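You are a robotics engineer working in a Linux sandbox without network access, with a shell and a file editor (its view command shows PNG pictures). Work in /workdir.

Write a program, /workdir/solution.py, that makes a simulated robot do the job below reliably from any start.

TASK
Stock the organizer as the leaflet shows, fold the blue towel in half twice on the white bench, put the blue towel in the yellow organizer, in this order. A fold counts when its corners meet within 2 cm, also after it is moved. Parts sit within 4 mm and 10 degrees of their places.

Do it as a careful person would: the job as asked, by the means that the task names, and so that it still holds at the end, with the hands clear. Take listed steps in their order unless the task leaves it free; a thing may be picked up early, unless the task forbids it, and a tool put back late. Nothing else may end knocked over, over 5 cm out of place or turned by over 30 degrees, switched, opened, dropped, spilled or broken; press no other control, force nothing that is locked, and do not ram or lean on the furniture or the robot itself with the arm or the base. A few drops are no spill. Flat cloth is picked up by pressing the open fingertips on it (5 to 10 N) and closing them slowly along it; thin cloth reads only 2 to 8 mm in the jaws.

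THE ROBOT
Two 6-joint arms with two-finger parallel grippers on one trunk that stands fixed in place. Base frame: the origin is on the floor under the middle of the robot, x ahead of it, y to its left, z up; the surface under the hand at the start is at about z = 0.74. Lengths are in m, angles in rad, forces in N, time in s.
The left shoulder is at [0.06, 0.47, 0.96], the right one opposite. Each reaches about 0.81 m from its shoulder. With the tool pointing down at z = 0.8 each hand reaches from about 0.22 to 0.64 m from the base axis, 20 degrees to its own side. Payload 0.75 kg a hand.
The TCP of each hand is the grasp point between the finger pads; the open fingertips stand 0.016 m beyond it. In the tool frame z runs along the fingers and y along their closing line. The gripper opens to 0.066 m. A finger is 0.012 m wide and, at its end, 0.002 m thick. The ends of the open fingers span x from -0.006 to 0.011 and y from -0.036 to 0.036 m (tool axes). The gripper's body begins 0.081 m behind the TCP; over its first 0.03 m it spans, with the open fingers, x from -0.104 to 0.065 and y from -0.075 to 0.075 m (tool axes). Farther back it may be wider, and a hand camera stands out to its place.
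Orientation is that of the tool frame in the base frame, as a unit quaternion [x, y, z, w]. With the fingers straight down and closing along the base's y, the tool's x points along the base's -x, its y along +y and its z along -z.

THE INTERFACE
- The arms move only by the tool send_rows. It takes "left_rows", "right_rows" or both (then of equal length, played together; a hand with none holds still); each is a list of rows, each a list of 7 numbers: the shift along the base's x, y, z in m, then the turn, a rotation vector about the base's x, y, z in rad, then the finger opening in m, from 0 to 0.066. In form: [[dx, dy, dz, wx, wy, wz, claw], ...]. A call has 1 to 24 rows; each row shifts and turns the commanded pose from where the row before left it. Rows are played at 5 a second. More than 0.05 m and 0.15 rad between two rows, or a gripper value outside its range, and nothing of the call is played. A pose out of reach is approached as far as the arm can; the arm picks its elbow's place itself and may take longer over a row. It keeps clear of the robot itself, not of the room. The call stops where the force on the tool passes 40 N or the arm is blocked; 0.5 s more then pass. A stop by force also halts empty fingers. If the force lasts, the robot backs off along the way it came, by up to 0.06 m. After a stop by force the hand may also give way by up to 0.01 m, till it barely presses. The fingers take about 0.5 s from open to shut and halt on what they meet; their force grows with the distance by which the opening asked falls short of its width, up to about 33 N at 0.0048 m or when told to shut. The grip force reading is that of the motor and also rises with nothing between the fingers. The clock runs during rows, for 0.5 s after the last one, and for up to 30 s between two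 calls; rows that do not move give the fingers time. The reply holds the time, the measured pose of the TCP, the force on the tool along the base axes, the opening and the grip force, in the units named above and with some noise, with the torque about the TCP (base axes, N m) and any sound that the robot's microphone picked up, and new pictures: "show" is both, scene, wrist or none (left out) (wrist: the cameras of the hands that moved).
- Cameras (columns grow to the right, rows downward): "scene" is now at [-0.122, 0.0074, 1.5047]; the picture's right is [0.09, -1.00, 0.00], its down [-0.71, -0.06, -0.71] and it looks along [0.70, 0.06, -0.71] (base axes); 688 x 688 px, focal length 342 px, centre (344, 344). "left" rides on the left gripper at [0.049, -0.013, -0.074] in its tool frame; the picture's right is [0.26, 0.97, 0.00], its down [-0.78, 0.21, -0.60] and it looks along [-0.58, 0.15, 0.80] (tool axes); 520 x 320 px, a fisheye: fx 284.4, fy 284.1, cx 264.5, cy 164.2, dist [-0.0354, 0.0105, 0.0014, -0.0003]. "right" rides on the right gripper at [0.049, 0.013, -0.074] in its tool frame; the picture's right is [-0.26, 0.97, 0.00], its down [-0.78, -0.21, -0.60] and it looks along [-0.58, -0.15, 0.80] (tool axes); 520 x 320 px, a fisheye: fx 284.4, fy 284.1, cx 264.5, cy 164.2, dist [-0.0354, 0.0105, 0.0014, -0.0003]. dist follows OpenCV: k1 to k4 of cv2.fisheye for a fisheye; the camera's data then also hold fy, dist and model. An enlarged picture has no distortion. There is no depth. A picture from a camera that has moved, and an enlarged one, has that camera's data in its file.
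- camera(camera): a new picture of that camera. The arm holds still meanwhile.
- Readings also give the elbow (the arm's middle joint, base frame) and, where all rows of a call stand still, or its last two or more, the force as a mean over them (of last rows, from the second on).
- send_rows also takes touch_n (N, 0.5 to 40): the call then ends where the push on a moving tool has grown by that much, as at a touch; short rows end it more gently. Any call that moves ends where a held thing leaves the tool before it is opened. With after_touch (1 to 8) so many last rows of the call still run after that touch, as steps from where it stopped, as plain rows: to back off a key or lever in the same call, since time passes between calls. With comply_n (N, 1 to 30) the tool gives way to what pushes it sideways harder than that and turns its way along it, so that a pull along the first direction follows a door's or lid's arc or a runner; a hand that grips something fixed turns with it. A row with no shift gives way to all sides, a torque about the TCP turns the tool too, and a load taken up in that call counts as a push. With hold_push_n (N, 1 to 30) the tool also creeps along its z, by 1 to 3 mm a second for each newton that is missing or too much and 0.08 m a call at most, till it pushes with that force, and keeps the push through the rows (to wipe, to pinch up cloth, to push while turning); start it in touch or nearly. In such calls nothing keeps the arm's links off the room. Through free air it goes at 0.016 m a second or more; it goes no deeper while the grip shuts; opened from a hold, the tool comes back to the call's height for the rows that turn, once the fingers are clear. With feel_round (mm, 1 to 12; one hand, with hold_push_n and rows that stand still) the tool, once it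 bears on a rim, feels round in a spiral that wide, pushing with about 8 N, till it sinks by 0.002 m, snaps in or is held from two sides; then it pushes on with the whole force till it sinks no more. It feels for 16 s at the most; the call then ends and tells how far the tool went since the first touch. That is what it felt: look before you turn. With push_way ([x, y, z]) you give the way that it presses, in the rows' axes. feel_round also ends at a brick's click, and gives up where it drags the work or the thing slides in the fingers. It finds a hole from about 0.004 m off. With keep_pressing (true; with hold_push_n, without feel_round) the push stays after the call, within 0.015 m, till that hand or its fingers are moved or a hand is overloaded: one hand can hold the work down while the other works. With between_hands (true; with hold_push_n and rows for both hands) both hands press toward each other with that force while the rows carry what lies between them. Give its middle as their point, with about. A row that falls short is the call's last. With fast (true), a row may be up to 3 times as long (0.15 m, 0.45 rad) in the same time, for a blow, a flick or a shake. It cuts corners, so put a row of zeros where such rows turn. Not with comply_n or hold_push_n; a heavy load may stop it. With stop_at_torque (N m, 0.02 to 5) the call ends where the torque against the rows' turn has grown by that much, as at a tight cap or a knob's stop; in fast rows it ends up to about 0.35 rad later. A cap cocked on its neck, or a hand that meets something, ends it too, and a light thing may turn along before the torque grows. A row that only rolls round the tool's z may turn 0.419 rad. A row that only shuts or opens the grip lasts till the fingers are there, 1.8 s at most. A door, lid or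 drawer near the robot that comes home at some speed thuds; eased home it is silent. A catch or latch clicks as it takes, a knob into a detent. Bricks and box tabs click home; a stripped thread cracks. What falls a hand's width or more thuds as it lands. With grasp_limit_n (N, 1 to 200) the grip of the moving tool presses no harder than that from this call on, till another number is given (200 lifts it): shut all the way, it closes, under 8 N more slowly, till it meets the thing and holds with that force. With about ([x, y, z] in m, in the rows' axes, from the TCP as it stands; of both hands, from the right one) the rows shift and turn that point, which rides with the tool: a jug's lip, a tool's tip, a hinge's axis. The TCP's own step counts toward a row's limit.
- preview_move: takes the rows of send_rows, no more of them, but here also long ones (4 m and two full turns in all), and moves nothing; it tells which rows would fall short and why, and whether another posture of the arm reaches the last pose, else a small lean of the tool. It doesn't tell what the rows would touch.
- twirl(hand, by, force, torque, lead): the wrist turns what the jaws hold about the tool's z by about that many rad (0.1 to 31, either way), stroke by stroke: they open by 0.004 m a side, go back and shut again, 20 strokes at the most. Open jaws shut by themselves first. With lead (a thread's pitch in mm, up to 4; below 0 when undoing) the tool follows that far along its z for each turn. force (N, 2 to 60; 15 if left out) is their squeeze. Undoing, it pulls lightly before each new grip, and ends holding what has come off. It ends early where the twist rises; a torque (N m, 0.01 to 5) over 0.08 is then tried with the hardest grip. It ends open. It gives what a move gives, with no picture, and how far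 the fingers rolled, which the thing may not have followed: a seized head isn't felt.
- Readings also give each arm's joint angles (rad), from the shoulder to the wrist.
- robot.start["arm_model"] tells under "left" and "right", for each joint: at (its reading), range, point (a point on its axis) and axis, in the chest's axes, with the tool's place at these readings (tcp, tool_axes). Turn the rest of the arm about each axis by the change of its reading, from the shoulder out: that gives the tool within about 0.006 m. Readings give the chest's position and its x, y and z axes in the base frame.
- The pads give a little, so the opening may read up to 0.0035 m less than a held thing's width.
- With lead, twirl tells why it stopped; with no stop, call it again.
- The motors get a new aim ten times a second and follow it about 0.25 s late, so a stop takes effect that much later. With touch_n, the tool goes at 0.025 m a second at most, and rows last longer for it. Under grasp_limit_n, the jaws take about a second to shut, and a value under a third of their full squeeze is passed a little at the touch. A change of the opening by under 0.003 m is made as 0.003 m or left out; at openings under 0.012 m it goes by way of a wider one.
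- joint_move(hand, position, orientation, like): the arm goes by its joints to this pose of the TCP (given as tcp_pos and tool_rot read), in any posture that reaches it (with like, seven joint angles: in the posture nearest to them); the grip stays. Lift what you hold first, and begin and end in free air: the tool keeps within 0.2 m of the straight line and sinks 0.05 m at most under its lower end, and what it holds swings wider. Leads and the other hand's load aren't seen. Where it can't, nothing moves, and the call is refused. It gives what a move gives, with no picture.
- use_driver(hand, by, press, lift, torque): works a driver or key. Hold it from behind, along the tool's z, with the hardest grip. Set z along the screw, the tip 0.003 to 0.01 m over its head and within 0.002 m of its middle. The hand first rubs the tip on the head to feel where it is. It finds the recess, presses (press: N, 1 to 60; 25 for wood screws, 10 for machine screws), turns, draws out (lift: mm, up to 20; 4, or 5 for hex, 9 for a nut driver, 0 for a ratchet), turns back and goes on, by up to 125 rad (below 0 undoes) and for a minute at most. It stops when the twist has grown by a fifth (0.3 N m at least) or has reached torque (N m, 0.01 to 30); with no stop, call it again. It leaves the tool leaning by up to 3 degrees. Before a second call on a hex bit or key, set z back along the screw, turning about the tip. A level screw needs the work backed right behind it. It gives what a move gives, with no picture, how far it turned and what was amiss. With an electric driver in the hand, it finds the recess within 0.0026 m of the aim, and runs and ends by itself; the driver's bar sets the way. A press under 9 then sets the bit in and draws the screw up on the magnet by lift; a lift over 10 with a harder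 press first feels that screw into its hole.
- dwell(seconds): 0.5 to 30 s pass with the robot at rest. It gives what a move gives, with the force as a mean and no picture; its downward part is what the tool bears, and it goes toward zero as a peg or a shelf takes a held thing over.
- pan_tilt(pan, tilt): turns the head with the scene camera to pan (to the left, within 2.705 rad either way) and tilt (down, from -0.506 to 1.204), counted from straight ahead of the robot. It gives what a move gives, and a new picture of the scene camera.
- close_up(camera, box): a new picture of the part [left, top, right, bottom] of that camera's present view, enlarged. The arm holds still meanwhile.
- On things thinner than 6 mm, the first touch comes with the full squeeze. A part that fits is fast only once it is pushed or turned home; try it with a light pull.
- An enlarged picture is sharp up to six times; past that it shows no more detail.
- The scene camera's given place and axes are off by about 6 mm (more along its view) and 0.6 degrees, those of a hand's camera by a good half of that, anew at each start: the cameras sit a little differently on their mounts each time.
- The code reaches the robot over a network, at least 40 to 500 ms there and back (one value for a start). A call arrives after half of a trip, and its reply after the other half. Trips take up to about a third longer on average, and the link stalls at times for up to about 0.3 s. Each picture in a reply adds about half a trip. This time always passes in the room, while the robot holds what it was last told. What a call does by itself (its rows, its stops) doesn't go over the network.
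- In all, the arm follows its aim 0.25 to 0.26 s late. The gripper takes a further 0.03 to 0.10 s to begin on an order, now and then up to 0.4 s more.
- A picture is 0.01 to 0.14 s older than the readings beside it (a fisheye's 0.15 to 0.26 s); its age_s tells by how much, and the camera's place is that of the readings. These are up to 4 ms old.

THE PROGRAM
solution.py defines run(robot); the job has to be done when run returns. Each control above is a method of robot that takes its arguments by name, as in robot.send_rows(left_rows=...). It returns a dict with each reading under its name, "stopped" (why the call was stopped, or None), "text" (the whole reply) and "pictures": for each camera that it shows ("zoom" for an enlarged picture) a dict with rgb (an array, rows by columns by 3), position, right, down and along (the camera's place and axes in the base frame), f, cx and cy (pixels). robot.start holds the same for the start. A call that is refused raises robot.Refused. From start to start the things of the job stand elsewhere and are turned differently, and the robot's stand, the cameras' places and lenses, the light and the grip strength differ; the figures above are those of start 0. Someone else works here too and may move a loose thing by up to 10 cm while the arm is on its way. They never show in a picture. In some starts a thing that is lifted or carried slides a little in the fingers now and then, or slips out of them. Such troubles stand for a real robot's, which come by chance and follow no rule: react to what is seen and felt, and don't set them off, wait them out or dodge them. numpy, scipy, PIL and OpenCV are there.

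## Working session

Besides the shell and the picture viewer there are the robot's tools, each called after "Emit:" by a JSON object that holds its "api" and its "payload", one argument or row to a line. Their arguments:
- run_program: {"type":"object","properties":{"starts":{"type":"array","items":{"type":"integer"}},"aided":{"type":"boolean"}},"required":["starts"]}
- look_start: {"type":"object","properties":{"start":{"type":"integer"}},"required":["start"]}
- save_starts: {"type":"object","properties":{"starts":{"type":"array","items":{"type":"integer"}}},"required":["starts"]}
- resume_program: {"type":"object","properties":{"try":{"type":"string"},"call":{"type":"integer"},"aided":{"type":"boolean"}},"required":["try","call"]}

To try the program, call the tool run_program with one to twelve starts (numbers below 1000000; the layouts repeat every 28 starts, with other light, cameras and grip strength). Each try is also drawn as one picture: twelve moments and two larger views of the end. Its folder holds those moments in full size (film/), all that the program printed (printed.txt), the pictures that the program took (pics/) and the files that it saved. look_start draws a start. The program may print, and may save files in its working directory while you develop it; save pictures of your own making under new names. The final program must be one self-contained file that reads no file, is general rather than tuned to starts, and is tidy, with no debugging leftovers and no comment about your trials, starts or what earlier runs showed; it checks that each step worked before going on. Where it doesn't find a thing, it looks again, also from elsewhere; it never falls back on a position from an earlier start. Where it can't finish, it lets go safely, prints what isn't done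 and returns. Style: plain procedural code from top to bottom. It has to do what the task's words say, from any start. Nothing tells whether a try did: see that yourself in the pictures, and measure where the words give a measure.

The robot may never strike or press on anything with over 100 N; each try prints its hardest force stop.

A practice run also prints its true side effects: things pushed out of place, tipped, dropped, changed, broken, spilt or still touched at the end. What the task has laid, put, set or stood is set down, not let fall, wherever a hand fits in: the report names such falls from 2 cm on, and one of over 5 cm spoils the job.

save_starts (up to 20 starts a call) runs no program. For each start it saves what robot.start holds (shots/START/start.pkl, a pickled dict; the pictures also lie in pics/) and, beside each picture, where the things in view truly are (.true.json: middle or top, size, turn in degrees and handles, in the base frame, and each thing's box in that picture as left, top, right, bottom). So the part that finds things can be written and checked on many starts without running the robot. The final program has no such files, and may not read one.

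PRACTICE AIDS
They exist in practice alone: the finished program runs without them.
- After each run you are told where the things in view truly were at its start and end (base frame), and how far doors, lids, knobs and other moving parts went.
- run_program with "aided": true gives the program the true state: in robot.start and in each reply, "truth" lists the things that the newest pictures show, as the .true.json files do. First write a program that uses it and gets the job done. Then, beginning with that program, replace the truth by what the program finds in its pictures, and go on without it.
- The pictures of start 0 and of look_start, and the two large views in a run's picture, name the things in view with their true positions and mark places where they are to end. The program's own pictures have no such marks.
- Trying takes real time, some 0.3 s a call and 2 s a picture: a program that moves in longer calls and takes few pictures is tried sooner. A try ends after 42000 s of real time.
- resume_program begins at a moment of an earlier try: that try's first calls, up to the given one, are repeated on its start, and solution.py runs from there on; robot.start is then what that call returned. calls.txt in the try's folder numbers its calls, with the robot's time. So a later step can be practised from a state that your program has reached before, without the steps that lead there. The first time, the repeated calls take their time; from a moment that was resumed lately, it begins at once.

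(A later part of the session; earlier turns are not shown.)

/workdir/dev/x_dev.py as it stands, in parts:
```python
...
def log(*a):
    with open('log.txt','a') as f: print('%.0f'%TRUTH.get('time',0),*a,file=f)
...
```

```bash
cd /workdir; python3 - <<'EOF'
import re,glob,numpy as np
for f in sorted(glob.glob('runs/024_*/log.txt')+glob.glob('runs/022_*/log.txt')):
    out=[]
    for l in open(f):
        if 'MOVE' in l: w=l.split(); out.append('\n  %s %s %s %s:'%(w[2],w[4][:3],w[6][0],w[9]))
        m=re.search(r'dfoot \[(.*)\]',l)
        if m:
            v=np.array(eval(m.group(1))); out.append('d(%.1f,%.1f)'%(v[0],v[2]) if np.hypot(v[0],v[2])>1.5 else '.')
        m=re.search(r'(True|False) \[(.*)\]',l)
        if m: v=eval(m.group(2)); out.append('%s(%.1f,%.1f)'%(m.group(1)[0],v[0],v[1]))
    print(f,' '.join(o for o in out)[:1500])
EOF
```

```text
runs/022_start0/log.txt 
  1.5 bra r (0.3,: d(-3.3,-0.6) T(1.1,0.7) 
  2 bra r (0.3,: d(-0.9,-2.1) T(2.0,-0.1) 
  2.5 bra r (0,: d(-1.7,-0.3) F(3.1,0.1) d(-0.5,-3.8) T(-1.3,-0.4) 
  3 bra r (0,: d(-1.8,-1.2) T(-1.9,0.1) 
  3.5 bra r (0.55,: d(-0.8,-1.6) T(0.5,-0.4) 
  4 bra r (0,: d(-1.8,-0.5) T(-0.5,0.2) 
  1.5 bla r (0.42,: d(-1.2,-3.0) F(-2.4,-0.1) . F(-2.1,0.6) . F(-0.3,1.6) . T(-0.9,-0.6) 
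  2 bla r (0.3,: d(-0.4,-2.8) T(1.5,-1.1) 
  2.5 bla r (0.15,: d(-2.9,-1.3) T(0.4,0.4) 
  3 bla r (0,: d(-3.3,-0.7) T(-0.5,-1.4) 
  3.5 bla r (0,: d(-2.5,-0.7) T(0.8,-0.8) 
  4 bla r (0,: d(-2.0,-0.7) F(2.6,-0.1) . T(-0.9,-1.2)
runs/022_start3/log.txt 
  1.5 bra r (0.42,: 
  1.5 bra r (0.42,: 
  1.5 bra r (0.42,: 
  1.5 bra r (0.42,: 
  1.5 bra r (0.42,: 
  1.5 bra r (0.42,: 
  1.5 bra r (0.42,: 
  1.5 bra r (0.42,: 
  1.5 bra r (0.42,: 
  1.5 bra r (0.42,: 
  1.5 bra r (0.42,: 
  1.5 bra r (0.42,: 
  1.5 bra r (0.42,: 
  1.5 bra r (0.42,: 
  1.5 bra r (0.42,: 
  1.5 bra r (0.42,: 
  1.5 bra r (0.42,: 
  1.5 bra r (0.42,: 
  1.5 bra r (0.42,: 
  1.5 bra r (0.42,: 
  1.5 bra r (0.42,: 
  1.5 bra r (0.42,: 
  1.5 bra r (0.42,: 
  1.5 bra r (0.42,: 
  1.5 bra r (0.42,: 
  1.5 bra r (0.42,: 
  1.5 bra r (0.42,: 
  1.5 bra r (0.42,: 
  1.5 bra r (0.42,: 
  1.5 bra r (0.42,: 
  1.5 bra r (0.42,: 
  1.5 bra r (0.42,: 
  1.5 bra r (0.42,: 
  1.5 bra r (0.42,: 
  1.5 bra r (0.42,: 
  1.5 bra r (0.42,: 
  1.5 bra r (0.42,: 
  1.5 bra r (0.42,: 
  1.5 bra r (0.42,: 
  1.5 bra r (0.42,: 
  1.5 bra r (0.42,: 
  1.5 bra r (0.42,: 
  1.5 bra r (0.42,: 
  1.5 bra r (0.42,: 
  1.5 bra r (0.42,:
runs/022_start4/log.txt 
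  1.5 bra r (0,: . T(-2.3,0.1) 
  2 bra r (0,: 
  2 bra r (0.8,: 
  2.5 bra r (0,: . F(-0.5,-0.6) d(2.4,-1.2) T(1.3,0.6) 
  3 bra r (0,: . T(-0.1,0.0) 
  3.5 bra r (0,: . T(0.5,1.4) 
  4 bra r (0,: d(3.3,-0.6) F(3.4,0.1) d(-2.8,0.1) T(1.9,0.1) 
  1.5 bla r (0,: 
  1.5 bla r (0,: 
  1.5 bla r (0,: 
  1.5 bla r (0,: 
  1.5 bla r (0,: 
  3 bla r (0,: 
  3 bla r (0,: 
  3 bla r (0,: 
  3 bla r (0,: 
  3 bla r (0,: 
  3 bla r (0,: 
  3 bla r (0,: 
  3 bla r (0,: 
  3 bla r (0,: 
  3 bla r (0,: 
  3 bla r (0,: 
  3 bla r (0,: 
  3 bla r (0,: 
  3 bla r (0,: 
  3 bla r (0,: 
  3 bla r (0,: 
  3 bla r (0,: 
  3 bla r (0,: 
  3 bla r (0,: 
  3 bla r (0,: 
  3 bla r (0,: 
  3 bla r (0,: 
  4 bra r (0.95,: 
  4 bra r (0,: 
  4 bra r (0,: 
  4 bra r (0,: 
  4 bra r (0.95,: 
  4 bra r (0,: 
  4 bra r (-0.55,: 
  4 bra r (0,: 
  4 bra r (0,: 
  4 bra r (0,: 
  4 bra r (0,:
runs/022_start6/log.txt 
  1.5 bra r (0,: . F(1.7,0.0) . T(-2.1,-1.0) 
  2 bra r (0,: . F(1.7,0.7) d(-0.3,-1.5) T(-1.2,0.9) 
  2.5 bra r (0.15,: . T(1.4,-0.4) 
  3 bra r (0.3,: . F(2.9,-0.5) d(-0.3,-1.7) F(-1.6,2.0) . F(-1.1,2.4) d(2.3,-1.0) T(0.3,-2.0) 
  3.5 bra r (0.55,: . T(-1.0,-0.6) 
  4 bra r (0.68,: 
  4 bra r (0.68,: . 
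  4 bra r (0.68,: d(3.6,-3.1) 
  4 bra r (0.8,: d(-1.0,-1.5) 
  4 bra r (0.68,: d(-0.4,-2.6) 
  4 bra r (0.8,: d(-1.8,-1.0) 
  4 bra r (0.8,: . 
  4 bra r (-0.8,: . T(-2.5,0.1) 
  1.5 bla r (0.55,: . T(1.5,-0.8) 
  2 bla r (0.15,: . F(3.4,-0.6) . T(0.8,0.4) 
  2.5 bla r (0.3,: 
  2.5 bla r (0.3,: d(-0.3,-1.7) F(1.5,0.4) . F(1.9,-0.6) . F(-1.4,1.2) . 
  2.5 bla r (0.42,: d(0.0,-1.6) T(-1.1,0.4) 
  3 bla r (0.55,: d(0.1,-1.8) 
  3 bla r (0.42,: d(0.1,-2.2) 
  3 bla r (0.68,: d(0.6,-3.1) 
  3 bla r (0.55,: . 
  3 bla r (-0.55,: d(1.3,-4.5) F(2.1,0.3) d(2.0,1.2) F(1.7,-1.9) . F(0.6,1.4) d(0.2,1.6) F(3.1,-2.2) d(-7.4,-4.9) T(-3.6,0.3) 
  3.5 bla r (0.68,: d(1.5,-2.5) 
  3.5 bla r (0.8,: d(1.2,-2.7) 
  3.5 bla r (0.68,: d(1.4,-1.8) 
  3.5 bla r (0.8,: d(-1.9,0.6) 
  3.5 bla r (0.8,: d(-0.6,-2.9) 
  3.5 bla r (-0.8,: d(-0.5,-1.9) 
  3.5 bla r (-0.8,: d(0.2,-2.3) 
  3.5 bla r (-0.8,: d(-2.1,-0.7) 
  3.5 bla r (0.95,: 
  3.5 bla r (0.95,: 
  3.5 bla r (0.68,: 
  3.5 bla r (0.95,: 
  3.5 bla r (0.95,: 
  3.5 bla r (0.68,: 
  3.5 bla r (0.95,: 
  3.5 bla r (0.95,: 
  3.5 bla r (0.68,: 
  3.5 bla r (0.95,: 
  3.5 bla r (0.95,: 
  3.5 bla r (0.68,: 
  3.5 bla r (0.95,: 
  3.5 bla r (0.95
runs/022_start8/log.txt 
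  1.5 bra r (0.55,: . F(0.1,-1.0) . F(1.5,-0.4) . F(1.1,1.9) . T(-1.0,-0.3) 
  2 bra r (0.42,: . F(-0.4,-1.9) . F(0.3,0.3) . F(2.3,1.7) . F(0.0,-1.6) . F(-0.3,-1.0) . T(0.6,-1.4) 
  2.5 bra r (0.3,: . T(0.9,1.1) 
  3 bra r (0.15,: . T(-1.4,0.8) 
  3.5 bra r (0.42,: . T(-0.2,-0.9) 
  4 bra r (0,: . T(2.0,-0.4) 
  1.5 bla r (0.42,: 
  1.5 bla l (0,: . T(-1.3,0.3) 
  2 bla r (0.55,: . F(0.7,-0.2) . T(-1.2,-0.8) 
  2.5 bla r (0.55,: d(-2.3,1.4) T(-1.4,-0.2) . F(-2.5,2.7) . 
  2.5 bla r (0.42,: . T(0.6,0.6) 
  3 bla r (0.3,: d(-1.9,0.0) T(-1.0,-0.4) 
  3.5 bla r (0.15,: d(-1.6,0.2) F(2.8,0.2) . F(2.2,0.7) . F(1.2,1.5) . F(0.6,-0.5) d(1.7,-1.2) F(-0.4,-0.8) . F(5.8,0.5) . F(2.4,2.7) d(1.7,-1.1) F(3.9,-2.1) 
  3.5 bla r (0.3,: d(-2.2,0.7) F(2.3,0.4) . F(3.9,-0.1) . F(1.8,0.5) . 
  3.5 bla r (-0.15,: d(3.4,0.5) 
  3.5 bla r (0.3,: . F(0.6,0.2) . F(0.7,1.0) . F(0.7,-1.0) . F(1.0,-1.8) . F(-0.8,-0.2) . T(-0.7,1.2) 
  4 bla r (0.15,: . T(1.0,-0.9)
runs/022_start9/log.txt 
  2 bra r (0,: d(1.3,-1.2) F(1.7,-0.0) . T(1.5,0.4) 
  2.5 bra r (0,: . T(-0.9,0.8) 
  3 bra r (0.15,: . T(-0.6,-1.5) 
  3.5 bra r (0.3,: . T(-0.7,-0.8) 
  1.5 bra r (0.8,: d(-2.4,2.6) F(0.9,0.5) . F(-2.8,-0.6) . F(-0.2,1.7) . T(-0.5,-1.6) 
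  4 bra r (0.55,: d(2.7,-2.0) 
  4 bra r (0.42,: . F(3.5,0.0) . F(-0.2,-0.5) . F(0.2,2.5) . F(2.0,-2.8) d(7.4,-3.5) F(0.6,-2.3) . F(-0.7,-0.4) . F(0.2,2.3) d(2.0,-1.1) F(1.2,-3.6) 
  4 bra r (0.42,: . F(0.3,-0.2) . F(-0.1,-0.8) . T(-0.3,0.1) 
  1.5 bla r (0,: 
  1.5 bla r (0,: . T(0.6,0.3) 
  2 bla r (0.3,: 
  2.5 bla r (0.3,: . T(0.6,0.1) 
  2 bla r (-0.95,: 
  2 bla r (0.15,: 
  3 bla r (0.68,: d(0.3,1.8) 
  3 bla r (0.68,: d(-3.6,3.5) 
  3 bla r (0.8,: d(-1.7,1.7) 
  3 bla r (0.8,: d(-1.6,2.6) 
  3 bla r (-0.8,: d(15.0,12.2) F(-0.5,-0.8) . F(0.1,-1.0) . F(1.9,0.8) . F(2.0,-1.6) . F(-3.4,-1.1) . F(1.6,-1.0) . F(3.0,3.8) . F(1.9,-2.3) 
  3 bla r (-0.8,: d(-2.5,2.1) T(-1.7,0.3) 
  3.5 bla r (0.55,: 
  3.5 bla r (0.55,: . 
  3.5 bla r (0.55,: . T(-0.1,-0.0) 
  4 bla r (0.68,:
runs/024_start3/log.txt 
  1.5 bra r (0.42,: . T(-1.4,0.5) 
  2 bra r (0.3,: . F(-0.8,-0.7) . T(0.7,-0.8) 
  2.5 bra r (0.15,: . F(-0.7,1.0) d(3.7,-1.7) T(0.6,-1.0) 
  3 bra r (0,: . T(-0.1,0.2) 
  3.5 bra r (0,: 
  4 bra r (0,: . T(2.0,-0.0) 
  3 bla r (0,: 
  3.5 bla r (0,: 
  2 bla r (0.3,: 
  4 bla r (0.42,:
runs/024_start4/log.txt 
  1.5 bra r (0,: d(-0.0,-2.0) F(-4.6,-0.1) . T(-0.9,-1.4) 
  2 bra r (0,: 
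  3 bra r (0,: . T(1.1,-0.6) 
  3.5 bra r (0,: . T(-0.6,-0.4) 
  4 bra r (0,: d(3.4,-0.0) F(0.6,-0.8) d(-3.0,-0.7) F(-0.8,0.3) d(1.7,-1.0) T(2.8,0.6) 
  2 bra r (0.8,: 
  2 bra r (0,: . T(-1.3,-0.4) 
  4 bra r (0,: 
  4 bra r (0,: 
  4 bra r (0,: 
  2.5 bra r (0,: 
  2.5 bra r (0,: 
  1.5 bla r (0,:
runs/024_start6/log.txt 
  1.5 bra r (0,: d(0.3,4.7) T(-0.7,-0.0) 
  2 bra r (0,: . T(0.3,-0.5) 
  2.5 bra r (0.15,: . T(-0.1,-0.9) 
  3 bra r (0.3,: d(0.8,-2.4) F(-0.4,1.1) . F(-0.5,-0.4) . F(1.1,1.0) . F(3.5,-1.3) . F(-0.9,-0.3) . F(1.4,-0.9) . F(-3.0,-2.0) . F(1.7,2.0) . F(1.4,-1.8) 
  3 bra r (0.3,: . F(3.5,-0.3) d(-2.2,-3.0) T(0.5,-0.4) 
  3.5 bra r (0.55,: d(0.8,-2.6) F(1.8,0.5) . F(3.3,-1.4) . F(-1.7,0.9) d(4.0,-2.5) F(2.8,-0.3) . F(-1.0,0.8) . F(1.3,1.4) . F(1.2,0.8) . F(1.5,2.1) . T(-3.0,-1.4) 
  4 bra r (0.68,: d(2.3,-3.6) F(-0.5,1.2) d(-2.1,1.8) F(0.5,0.7) d(-0.8,-1.3) F(1.6,1.3) d(1.9,1.0) F(-0.3,-1.8) d(-2.5,2.1) F(-1.5,2.2) . F(1.6,0.9) d(1.8,-0.2) F(-0.8,0.1) d(0.6,-2.2) F(0.9,3.3) d(2.8,-3.9) F(-0.3,-3.8) 
  4 bra r (0.68,:
runs/024_start8/log.txt 
  1.5 bra r (0.42,: 
  1.5 bra l (0,: . T(-0.4,1.0) 
  2 bra r (0.42,: . F(-0.7,1.8) . F(2.9,0.7) . F(0.3,1.0) . T(-0.4,-1.3) 
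  2.5 bra r (0.3,: . F(2.3,1.4) . F(2.3,0.2) . F(0.0,1.9) . F(0.6,-0.8) d(0.8,1.3) F(-1.4,0.7) . T(-1.7,0.3) 
  3 bra r (0.15,: . T(-0.3,-1.3) 
  3.5 bra r (0.3,: d(-1.7,-0.3) F(2.7,-0.3) . T(-1.7,-0.1) 
  4 bra r (0,: . T(-0.3,-0.5) 
  1.5 bla r (0.42,: 
  1.5 bla l (0,: d(-0.6,1.5) T(-0.3,0.3) 
  2 bla r (0,: 
  2 bla l (0.3,: d(-1.9,5.7) T(2.6,-1.1) 
  2.5 bla r (0.42,: . T(-0.5,-0.5) 
  3 bla r (0.3,: d(-1.9,0.6) F(4.9,0.3) . F(1.5,-0.4) . F(2.3,1.0) . T(-1.1,-0.3) 
  3.5 bla r (0.15,: d(-2.5,0.1) T(0.0,0.9) 
  4 bla r (0.15,: . F(4.0,-1.1) . F(4.7,-0.1) .
runs/024_start9/log.txt 
  2 bra r (0,: . T(-1.9,0.4) 
  2.5 bra r (0,: . T(-1.5,0.6) 
  3 bra r (0.15,: . F(1.0,1.6) . T(-0.9,-0.9) 
  3.5 bra r (0.3,: . F(1.7,0.7) d(-1.8,-1.5) F(0.5,0.8) . T(-1.4,0.2) 
  1.5 bra r (0.8,: 
  1.5 bra r (0,: . F(-0.7,-1.2) . T(1.6,0.2) 
  4 bra r (0.42,: d(2.8,-2.7) F(4.4,0.2) . F(-0.3,-1.4) . T(-1.4,1.1) 
  1.5 bla r (0,: d(-1.5,-0.7) T(0.5,-0.1) 
  2 bla r (0.3,: . F(-0.1,-0.1) . F(0.8,0.9) . F(0.2,1.8) d(1.4,3.8) F(2.3,-0.3) . F(-2.2,0.1) . T(-0.1,0.7) 
  2.5 bla r (0.3,: . T(-0.0,-0.2) 
  3 bla r (0.68,: d(-0.5,3.2) T(-0.7,-0.3) 
  3.5 bla r (0.55,: . F(4.1,0.9) d(2.5,-1.6) T(-0.2,1.2) 
  4 bla r (0.68,: 
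  4 bla r (0.8,: 
  4 bla r (0.95,:
```

```bash
cd /workdir; cat dev/b.sh; wc -l dev/p*.py; cat dev/p1_core.py
```

```text
#!/bin/bash
# b.sh expfile... : build solution.py from the parts + dev helpers + experiment
cd /workdir; cat dev/p[0-8]_*.py dev/x_*.py > solution.py; for f in "$@"; do cat dev/$f >> solution.py; done
   484 dev/p1_core.py
   372 dev/p2_see.py
   497 dev/p3_stock.py
   133 dev/p4_slide.py
   776 dev/p5_towel.py
   302 dev/p6_fold.py
     8 dev/pm.py
  2572 total
import cv2
import numpy as np
from scipy.optimize import least_squares
from scipy.spatial import cKDTree
from scipy.spatial.transform import Rotation

# ---------------------------------------------------------------- the robot and the bench

BENCH = 0.74
SHOULDER = {'left': np.array([0.06, 0.47, 0.96]), 'right': np.array([0.06, -0.47, 0.96])}
SIDE = {'left': 1, 'right': -1}
UPPER_ARM, BEND, FOREARM, HAND = np.hypot(0.0595, 0.3), np.arctan2(0.0595, 0.3), 0.3, 0.1998
REACH = 0.59                 # the farthest that the wrist is sent from the shoulder
TIP = 0.016                  # the fingertips beyond the TCP
OPEN = 0.066
DOWN = np.diag([-1.0, 1.0, -1.0])
UP = np.array([0.0, 0.0, 1.0])

# What is known of each arm (readings, friction state, calibration) and of the scene camera.
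ARM = {hand: {'slack': np.zeros(6), 'grip': OPEN, 'error': np.zeros(14)} for hand in SHOULDER}
SCENE = {'error': np.zeros(6)}


class GiveUp(Exception):
    """A step can't be finished."""


# ---------------------------------------------------------------- geometry

def rot(vector):
    return Rotation.from_rotvec(vector).as_matrix()


def rot_y(angle):
    return rot(np.multiply.outer(angle, [0, 1, 0]).reshape(-1, 3)).reshape(np.shape(angle) + (3, 3))


def rot_z(angle):
    return rot(np.multiply.outer(angle, [0, 0, 1]).reshape(-1, 3)).reshape(np.shape(angle) + (3, 3))


def norm(vectors):
    return np.linalg.norm(vectors, axis=-1)


def unit(vectors):
    return vectors / np.maximum(norm(vectors), 1e-12)[..., None]


def wrap(angle):
    return (angle + np.pi) % (2 * np.pi) - np.pi


def bearing(vector):
    return np.arctan2(vector[1], vector[0])


def heading(angle):
    return np.array([np.cos(angle), np.sin(angle)])


def at(point, z):
    return np.array([point[0], point[1], z])


def tool(yaw, tilt=0.0):
    """Fingers down, closing across the heading yaw, their tips tilted toward that heading."""
    return rot_z(yaw) @ rot_y(-tilt) @ DOWN


def turn_between(a, b):
    return Rotation.from_matrix(b @ a.T).as_rotvec()


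def yaw_of(hand, pose):
    """The hand's yaw, counted so that it lies within the wrist's range round the arm's own bearing."""
    outward = bearing(pose[0] - HAND * pose[1][:, 2] - SHOULDER[hand])
    return outward + wrap(bearing(pose[1][:, 1]) - np.pi / 2 - outward)


def line(hand, start, end, step=0.035, turn=0.13):
    """Poses between two poses, without the first, with the wrist going straight."""
    wrist, swing = start[0] - HAND * start[1][:, 2], yaw_of(hand, end) - yaw_of(hand, start)
    shift, lean = end[0] - HAND * end[1][:, 2] - wrist, turn_between(start[1], rot_z(-swing) @ end[1])
    count = max(1, int(np.ceil(max(norm(end[0] - start[0]) / step, np.hypot(swing, norm(lean)) / turn))))
    shares = np.arange(1, count + 1) / count
    turned = rot_z(swing * shares) @ rot(np.outer(shares, lean)) @ start[1]
    return list(zip(wrist + np.outer(shares, shift) + HAND * turned[..., 2], turned))


# ---------------------------------------------------------------- the arm's model

def forward(hand, q):
    upper = rot_z(q[0]) @ rot_y(q[1])
    fore = upper @ rot_y(q[2])
    axes = fore @ rot_z(q[3]) @ rot_y(q[4]) @ rot_z(q[5])
    return SHOULDER[hand] + upper @ [0.0595, 0, 0.3] + FOREARM * fore[:, 2] + HAND * axes[:, 2], axes


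def inverse(hand, position, axes):
    """The joint angles for a pose, or for many."""
    wrist = position - HAND * axes[..., 2] - SHOULDER[hand]
    fold = np.arccos(np.clip((norm(wrist) ** 2 - UPPER_ARM ** 2 - FOREARM ** 2) / (2 * UPPER_ARM * FOREARM), -1, 1))
    waist = np.arctan2(wrist[..., 1], wrist[..., 0])
    pitch = (np.arctan2(norm(wrist[..., :2]), wrist[..., 2]) + fold
             - np.arctan2(FOREARM * np.sin(fold), UPPER_ARM + FOREARM * np.cos(fold)))
    rest = np.swapaxes(rot_z(waist) @ rot_y(pitch), -1, -2) @ axes
    return np.stack([waist, pitch - fold - BEND, fold + BEND, np.arctan2(rest[..., 1, 2], rest[..., 0, 2]),
                     np.arccos(np.clip(rest[..., 2, 2], -1, 1)), np.arctan2(rest[..., 2, 1], -rest[..., 2, 0])], -1)


def reaches(hand, position, axes, reach=REACH):
    span = norm(position - HAND * axes[..., 2] - SHOULDER[hand])
    q = np.abs(inverse(hand, position, axes))
    return (0.16 < span) & (span < reach) & (q[..., 3] < 1.6) & (0.25 < q[..., 4]) & (q[..., 4] < 2.08) & (q[..., 5] < 2.9)


def joint_error(q, error):
    """How far the joints truly are from their readings: an offset each, and a sag under the arm's weight."""
    upper, fore, hand = np.sin([q[1] + BEND, q[1] + q[2], q[1] + q[2] + q[4]])
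    sag = error[12:14] * [(upper + 0.7 * fore + 0.15 * hand) / 1.5 - 0.8, fore + 0.2 * hand - 1]
    return error[:6] + [0, sag[0], sag[1], 0, 0, 0]


def true_pose(hand, read, error):
    q = inverse(hand, *read)
    return forward(hand, q + joint_error(q, error))


def read_joints(hand, pose):
    """The joint readings at which the tool truly has this pose."""
    q, error = inverse(hand, *pose), ARM[hand]['error']
    return q - joint_error(q - joint_error(q, error), error)


def lead(q, slack):
    """How far the command has to run ahead of the joints, slack being the way (-1 to 1) they last went."""
    out = UPPER_ARM * np.sin(q[1] + BEND) + FOREARM * np.sin(q[1] + q[2]) + HAND * np.sin(q[1] + q[2] + q[4])
    band = np.array([0.002, np.interp(out, [0.3, 0.4, 0.55], [0.013, 0.016, 0.02]), 0.007, 0.002, 0.002, 0.001])
    return slack * band + [0, np.interp(out, [0.35, 0.55], [0, -0.016]), 0, 0, 0, 0]


def tcp(hand):
    return true_pose(hand, ARM[hand]['read'], ARM[hand]['error'])


# ---------------------------------------------------------------- cameras

def given_camera(picture):
    camera = dict(picture, pos=np.array(picture['position']))
    camera['axes'] = np.column_stack([picture['right'], picture['down'], picture['along']])
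    return camera


def scene_camera(picture, error):
    camera = given_camera(picture)
    camera.update(pos=camera['pos'] + error[:3], axes=rot(error[3:]) @ camera['axes'])
    return camera


def hand_camera(picture, hand, read, error):
    camera = given_camera(picture)
    position, axes = true_pose(hand, read, error)
    camera.update(pos=position + axes @ ((camera['pos'] - read[0]) @ read[1] + error[6:9]),
                  axes=axes @ rot(error[9:12]) @ read[1].T @ camera['axes'])
    return camera


def lens(camera, angle):
    return 1 + sum(k * angle ** (2 * i + 2) for i, k in enumerate(camera['dist']))


def project(camera, points):
    local = (points - camera['pos']) @ camera['axes']
    if 'dist' in camera:
        radius = np.maximum(norm(local[..., :2]), 1e-9)
        angle = np.arctan2(radius, local[..., 2])
        scale = angle * lens(camera, angle) / radius
    else:
        scale = 1 / np.maximum(local[..., 2], 1e-6)
    return local[..., :2] * scale[..., None] * [camera['f'], camera.get('fy', camera['f'])] + [camera['cx'], camera['cy']]


def rays(camera, pixels):
    flat = (np.asarray(pixels) - [camera['cx'], camera['cy']]) / [camera['f'], camera.get('fy', camera['f'])]
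    depth = np.ones(flat.shape[:-1])
    if 'dist' in camera:
        angle = bent = np.maximum(norm(flat), 1e-9)
        for _ in range(6):
            angle = bent / lens(camera, angle)
        depth = bent / np.tan(angle)
    return unit(np.concatenate([flat, depth[..., None]], -1)) @ camera['axes'].T


def on_level(origin, directions, z=BENCH):
    return origin + directions * ((z - origin[2]) / np.minimum(directions[..., 2], -0.05))[..., None]


def sample(camera, points, image=None, outside=0):
    """The picture's values where these points (a grid) appear in it."""
    pixels = project(camera, points).astype(np.float32)
    return cv2.remap(camera['rgb'] if image is None else image, pixels[..., 0], pixels[..., 1], cv2.INTER_LINEAR,
                     borderValue=outside)


def level_grid(middle, half, pitch, z=BENCH):
    steps = np.arange(-half, half, pitch)
    return np.stack(np.broadcast_arrays(middle[0] + steps[:, None], middle[1] + steps[None], z), -1)


def box_around(camera, points):
    pixels = project(camera, np.asarray(points))
    size = camera['rgb'].shape[1::-1]
    low, high = np.clip(pixels.min(0), 0, np.subtract(size, 12)), np.clip(pixels.max(0), 12, size)
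    return [int(low[0]), int(low[1]), int(max(high[0], low[0] + 12)), int(max(high[1], low[1] + 12))]


def scene_zoom(robot, middle, half):
    """An enlarged picture of the scene camera round a point."""
    camera = scene_camera(SCENE['picture'], SCENE['error'])
    corners = [middle + half * (a * camera['axes'][:, 0] + b * camera['axes'][:, 1]) for a in (-1, 1) for b in (-1, 1)]
    picture = note(robot.close_up(camera='scene', box=box_around(camera, corners)))['pictures']['zoom']
    return scene_camera(picture, SCENE['error'])


def hand_view(robot, hand):
    """A picture of the hand's camera, once the arm has come to rest."""
    picture = hold_still(robot, hand, [ARM[hand]['grip']], show='wrist')['pictures'][hand]
    return hand_camera(picture, hand, ARM[hand]['read'], ARM[hand]['error'])


def mounted(camera, pose):
    """A hand's camera in the tool's axes."""
    return dict(camera, pos=(camera['pos'] - pose[0]) @ pose[1], axes=pose[1].T @ camera['axes'])


def covered(camera, clouds, margin=0):
    """The pixels that the hulls of these clouds of points cover."""
    mask = np.zeros(camera['rgb'].shape[:2], np.uint8)
    for cloud in clouds:
        cv2.fillConvexPoly(mask, cv2.convexHull(np.clip(project(camera, cloud), -2000, 3000).round().astype(np.int32)), 1)
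    return cv2.dilate(mask, np.ones((2 * margin + 1,) * 2))


# ---------------------------------------------------------------- moving

def note(reply):
    for hand, arm in ARM.items():
        if hand + '_tcp_pos' in reply:
            arm['read'] = np.array(reply[hand + '_tcp_pos']), Rotation.from_quat(reply[hand + '_tool_rot']).as_matrix()
            arm['width'] = reply[hand + '_grip_width']
            arm['force'] = np.array(reply[hand + '_wrist_force'])
    return reply


def send(robot, commands, grips, **options):
    """Plays each hand's list of command poses, the first of which is where its command stands."""
    rows = {hand: [] for hand in commands}
    for k in range(1, len(next(iter(commands.values())))):
        steps = {hand: np.r_[poses[k][0] - poses[k - 1][0], turn_between(poses[k - 1][1], poses[k][1])]
                 for hand, poses in commands.items()}
        parts = int(max(max(norm(s[:3]) / 0.049, norm(s[3:]) / 0.147) for s in steps.values()) / (3 if 'fast' in options else 1)) + 1
        if 'fast' in options and parts > 1: log('      SPLIT row', parts, [mm(s) for s in steps.values()])  #dev
        for hand, step in steps.items():
            rows[hand] += [[*map(float, step / parts), float(grips[hand][k - 1])]] * parts
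    count = len(next(iter(rows.values())))
    for first in range(0, count, 24):
        asked = {hand + '_rows': rows[hand][first:first + 24] for hand in rows}
        asked.update({name: value for name, value in options.items() if name != 'show' or first + 24 >= count})
        reply = note(robot.send_rows(**asked))
        for hand in rows:
            ARM[hand]['grip'] = asked[hand + '_rows'][-1][6]
        if reply['stopped']:
            break
    return reply


def follow(robot, paths, grip=None, **options):
    """Moves each hand through its true poses, with the command leading the joints by their friction."""
    count = max(map(len, paths.values()))
    commands, grips = {}, {}
    for hand, path in paths.items():
        arm = ARM[hand]
        q = inverse(hand, *arm['read'])
        commands[hand] = [forward(hand, q + lead(q, arm['slack']))]
        for pose in path + path[-1:] * (count - len(path)):
            before, q = q, read_joints(hand, pose)
            arm['slack'] = np.clip(arm['slack'] + (q - before) / 0.0015, -1, 1)
            commands[hand].append(forward(hand, q + lead(q, arm['slack'])))
        grips[hand] = np.broadcast_to(arm['grip'] if grip is None else grip, count)
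    return send(robot, commands, grips, **options)


def move(robot, hand, position, axes, step=0.035, **options):
    return follow(robot, {hand: line(hand, tcp(hand), (np.array(position, float), axes), step)}, **options)


def move_through(robot, hand, poses, step=0.035, **options):
    path = [tcp(hand)]
    for pose in poses:
        path += line(hand, path[-1], pose, step)
    return follow(robot, {hand: path[1:]}, **options)


def settle(robot, hand, position, axes, within=0.0015, tries=3):
    """Corrects what is left of a move."""
    for _ in range(tries):
        if norm(tcp(hand)[0] - position) < within:
            break
        move(robot, hand, position, axes)


def hold_still(robot, hand, grips, **options):
    """Rows that move only the fingers."""
    still = [ARM[hand]['read']] * (len(grips) + 1)
    return send(robot, {hand: still}, {hand: grips}, **options)


def parked(hand):
    """A pose in which the arm hides nothing of the bench from the scene camera."""
    return np.array([0.22, 0.72 * SIDE[hand], 1.02]), tool(0.7 * SIDE[hand])


# ---------------------------------------------------------------- calibration on the bench's scratches

def scratches(camera, middle, half):
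    """The scratches near a point: for each its ray in the camera's axes, then numbers for its shade and direction."""
    grid = level_grid(middle, half, 0.001)
    colour = cv2.GaussianBlur(sample(camera, grid).astype(np.float32), (0, 0), 0.8) + 1
    grey = colour.mean(2)
    bare = (np.ptp(colour, axis=2) < 0.33 * colour.max(2)) & (colour[..., 2] < 1.12 * colour[..., 0]) & (grey > 20)
    if bare.sum() < 1000:
        return np.zeros((0, 6))
    bare &= grey > 0.42 * np.percentile(grey[bare], 85)
    bare &= camera['pos'][2] - BENCH > 0.5 * norm(grid - camera['pos'])
    bare = cv2.erode(bare.astype(np.uint8), np.ones((7, 7)))
    contrast = np.log((grey + 0.5) / (cv2.medianBlur(np.clip(grey, 0, 255).astype(np.uint8), 17) + 1.0))
    found = []
    for shade, least in ((-1, 0.055), (1, 0.045)):
        count, labels, stats, _ = cv2.connectedComponentsWithStats((shade * contrast > least).astype(np.uint8))
        for label in np.flatnonzero((stats[:, 4] >= 10) & (stats[:, 4] < 250)):
            left, top, width, height = stats[label, :4]
            cells = tuple(np.add(np.nonzero(labels[top:top + height, left:left + width] == label), [[top], [left]]))
            weights = shade * contrast[cells]
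            if not bare[cells].all() or weights.max() < 1.5 * least:
                continue
            spread, ways = np.linalg.eigh(np.cov(grid[cells][:, :2].T, aweights=weights))
            if spread[0] < 0.0016 ** 2:
                ray = unit((weights @ grid[cells] / weights.sum() - camera['pos']) @ camera['axes'])
                length = min(np.sqrt(12 * spread[1]), 0.015)
                found.append([*ray, 0.05 * shade, *(0.8 * length * heading(2 * bearing(ways[:, 1])))])
    return np.array(found).reshape(-1, 6)


def laid_out(camera, marks):
    """The scratches' places on the bench, followed by their shades and directions."""
    return np.column_stack([on_level(camera['pos'], marks[:, :3] @ camera['axes'].T)[:, :2], marks[:, 3:]])


def finger_mask(pictures):
    """What stays dark in all of a hand's pictures."""
    grey = np.percentile([picture['rgb'].max(2) for picture in pictures], 70, axis=0).astype(np.float32)
    dark, light = np.percentile(grey, [12, 70])
    return cv2.GaussianBlur(grey, (0, 0), 0.6) < (dark + light) / 2


FINGER_CORNERS = np.array([[0.0072, -0.0334, TIP], [0.0072, 0.0334, TIP]])


def fingertip_pixels(camera, read, mask):
    """Where the outermost corners of the open fingers are in a hand's picture."""
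    pixels, tips = np.column_stack([columns, rows]), []
    for corner in FINGER_CORNERS:
        tip, back = project(camera, read[0] + np.array([corner, corner - [0.003, 0, 0.02]]) @ read[1].T)
        near = pixels[norm(pixels - tip) < 28]
        if len(near) < 20:
            return None
        height = near @ unit(tip - back)
        tips.append(near[height > height.max() - 0.7].mean(0))
    return np.array(tips)


def rough_error(hand, views, tree):
    """The joint offsets for the turn of the hand that lays most of its scratches on the scene camera's."""
    steps = np.radians(np.arange(-7.5, 7.6, 1.5))
    turns = Rotation.from_rotvec(np.stack(np.meshgrid(steps, steps, steps), -1).reshape(-1, 3)).as_matrix()
    score = np.zeros(len(turns))
    for picture, read, marks in views:
        camera, waist = given_camera(picture), rot_z(inverse(hand, *read)[0])
        turned = waist @ turns @ waist.T
        origins = (read[0] + turned @ (camera['pos'] - read[0]))[:, None]
        ways = np.einsum('tij,nj->tni', turned @ camera['axes'], marks[:, :3])
        places = (origins + ways * (BENCH - origins[..., 2:]) / ways[..., 2:])[..., :2]
        looks = np.broadcast_to(marks[:, 3:], (len(turns), len(marks), 3))
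        score += np.exp(-0.5 * (tree.query(np.concatenate([places, looks], -1))[0] / 0.008) ** 2).sum(1)
    read = views[0][1]
    waist = rot_z(inverse(hand, *read)[0])
    best = waist @ turns[np.argmax(score)] @ waist.T
    return np.r_[inverse(hand, read[0], best @ read[1]) - inverse(hand, *read), np.zeros(8)]


def fit_errors(scene_marks, views, tips):
    """Fits the errors of the scene camera and of both arms. Returns them, and each hand's count of matches."""
    def errors(x):
        return {'scene': x[:6], 'left': x[6:20], 'right': x[20:]}

    def mapped(x):
        return laid_out(scene_camera(SCENE['picture'], x[:6]), scene_marks)

    def seen(x):
        return np.vstack([laid_out(hand_camera(picture, hand, read, errors(x)[hand]), marks)
                          for hand in ARM for picture, read, marks in views[hand]])

    def misfit(x):
        parts = [((seen(x) - mapped(x)[nearest])[matched, :2] / 0.0012).ravel(), x / usual]
        for hand in ARM:
            if tips[hand] is not None:
                picture, read, _ = views[hand][0]
                position, axes = true_pose(hand, read, errors(x)[hand])
                corners = project(hand_camera(picture, hand, read, errors(x)[hand]), position + FINGER_CORNERS @ axes.T)
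                parts.append((corners - tips[hand]).ravel() / 0.8)
        return np.concatenate(parts)

    usual = np.r_[[0.006] * 3, [0.008] * 3, np.tile([0.05] * 6 + [0.003] * 3 + [0.005] * 3 + [0.01] * 2, 2)]
    tree = cKDTree(mapped(np.zeros(6)))
    x = np.concatenate([np.zeros(6)] + [rough_error(hand, views[hand], tree) for hand in ARM])
    for gate in (0.02, 0.014, 0.01, 0.007, 0.006, 0.005):
        gaps, nearest = cKDTree(mapped(x)).query(seen(x))
        matched = gaps < gate
        x = least_squares(misfit, x, loss='soft_l1', x_scale=usual, max_nfev=6).x
    close = norm((seen(x) - mapped(x)[nearest])[:, :2]) < 0.0015
    split = sum(len(marks) for _, _, marks in views['left'])
    return errors(x), {'left': close[:split].sum(), 'right': close[split:].sum()}


# Poses (x, y, z, yaw, tilt) from which the left and the right hand look at the bench.
SURVEY = [((0.36, 0.47, 0.93, 0.0, 0.0), (0.36, -0.36, 0.95, 0.0, 0.0)),
          ((0.52, 0.55, 0.92, 0.2, 0.0), (0.44, -0.16, 0.95, 0.8, 0.0)),
          ((0.66, 0.60, 0.92, 0.3, 0.5), (0.42, 0.03, 0.94, 0.9, 0.4)),
          ((0.76, 0.52, 0.90, 0.0, 0.7), (0.38, 0.12, 0.92, 1.5, 0.55)),
          ((0.58, 0.58, 0.93, 1.0, 0.0), (0.36, -0.02, 0.96, -0.4, 0.0)),
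          ((0.41, 0.60, 0.92, 1.2, 0.0), (0.32, -0.18, 0.94, 2.2, 0.0)),
          ((0.52, 0.38, 0.96, -0.2, -0.35), (0.50, -0.22, 0.95, 1.6, 0.0)),
          ((0.59, 0.42, 0.92, -0.8, 0.0), (0.62, -0.26, 0.95, 0.4, 0.35)),
          ((0.67, 0.36, 0.94, -0.15, 0.45), (0.66, -0.42, 0.95, 0.0, 0.5)),
          ((0.52, 0.25, 0.93, 0.8, 0.0), (0.57, -0.38, 0.95, -0.8, 0.0)),
          ((0.42, 0.12, 0.94, -0.8, 0.0), (0.50, -0.38, 0.97, 0.2, -0.35)),
          ((0.42, -0.03, 0.94, -0.9, 0.4), (0.45, -0.45, 0.95, -1.4, 0.0)),
          ((0.36, 0.30, 0.93, -1.6, 0.0), (0.38, -0.30, 0.95, 1.2, 0.0))]


def calibrate(robot):
    """Finds how far the arms and the cameras are from where they are read."""
    follow(robot, {hand: line(hand, tcp(hand), parked(hand), 0.045) for hand in ARM})
    SCENE['picture'] = note(robot.pan_tilt(pan=0.08, tilt=0.85))['pictures']['scene']
    SCENE['bench'] = [scene_zoom(robot, np.array([0.55, y, BENCH]), 0.31) for y in (0.5, 0.05, -0.38)]
    scene_marks = np.vstack([scratches(camera, (0.58, y), 0.38) for camera, y in zip(SCENE['bench'], (0.5, 0.05, -0.38))])
    views = {hand: [] for hand in ARM}
    for shift in ([0, 0, 0], [-0.03, 0.04, 0.02], [-0.05, 0, 0]):
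        for poses in SURVEY:
            goals = {hand: (np.add(pose[:3], shift), tool(*pose[3:])) for hand, pose in zip(ARM, poses)}
            follow(robot, {hand: line(hand, tcp(hand), goals[hand], 0.045) for hand in ARM})
            pictures = send(robot, {hand: [ARM[hand]['read']] * 2 for hand in ARM}, {hand: [OPEN] for hand in ARM},
                            show='wrist')['pictures']
            for hand in ARM:
                camera = given_camera(pictures[hand])
                marks = scratches(camera, camera['pos'] + 0.15 * camera['axes'][:, 2], 0.36)
                views[hand].append((pictures[hand], ARM[hand]['read'], marks))
        tips = {}
        for hand in ARM:
            ARM[hand]['fingers'] = finger_mask([view[0] for view in views[hand]])
            tips[hand] = fingertip_pixels(given_camera(views[hand][0][0]), views[hand][0][1], ARM[hand]['fingers'])
        errors, matches = fit_errors(scene_marks, views, tips)
        if min(matches.values()) >= 30:
            break
    else:
        raise GiveUp('the hands could not be located over the bench')
    SCENE['error'] = errors['scene']
    SCENE['bench'] = [scene_camera(camera, SCENE['error']) for camera in SCENE['bench']]
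    for hand in ARM:
        ARM[hand]['error'] = errors[hand]
        ARM[hand]['camera'] = mounted(hand_view(robot, hand), tcp(hand))
    return {hand: [hand_camera(picture, hand, read, errors[hand]) for picture, read, _ in views[hand]] for hand in ARM}
```

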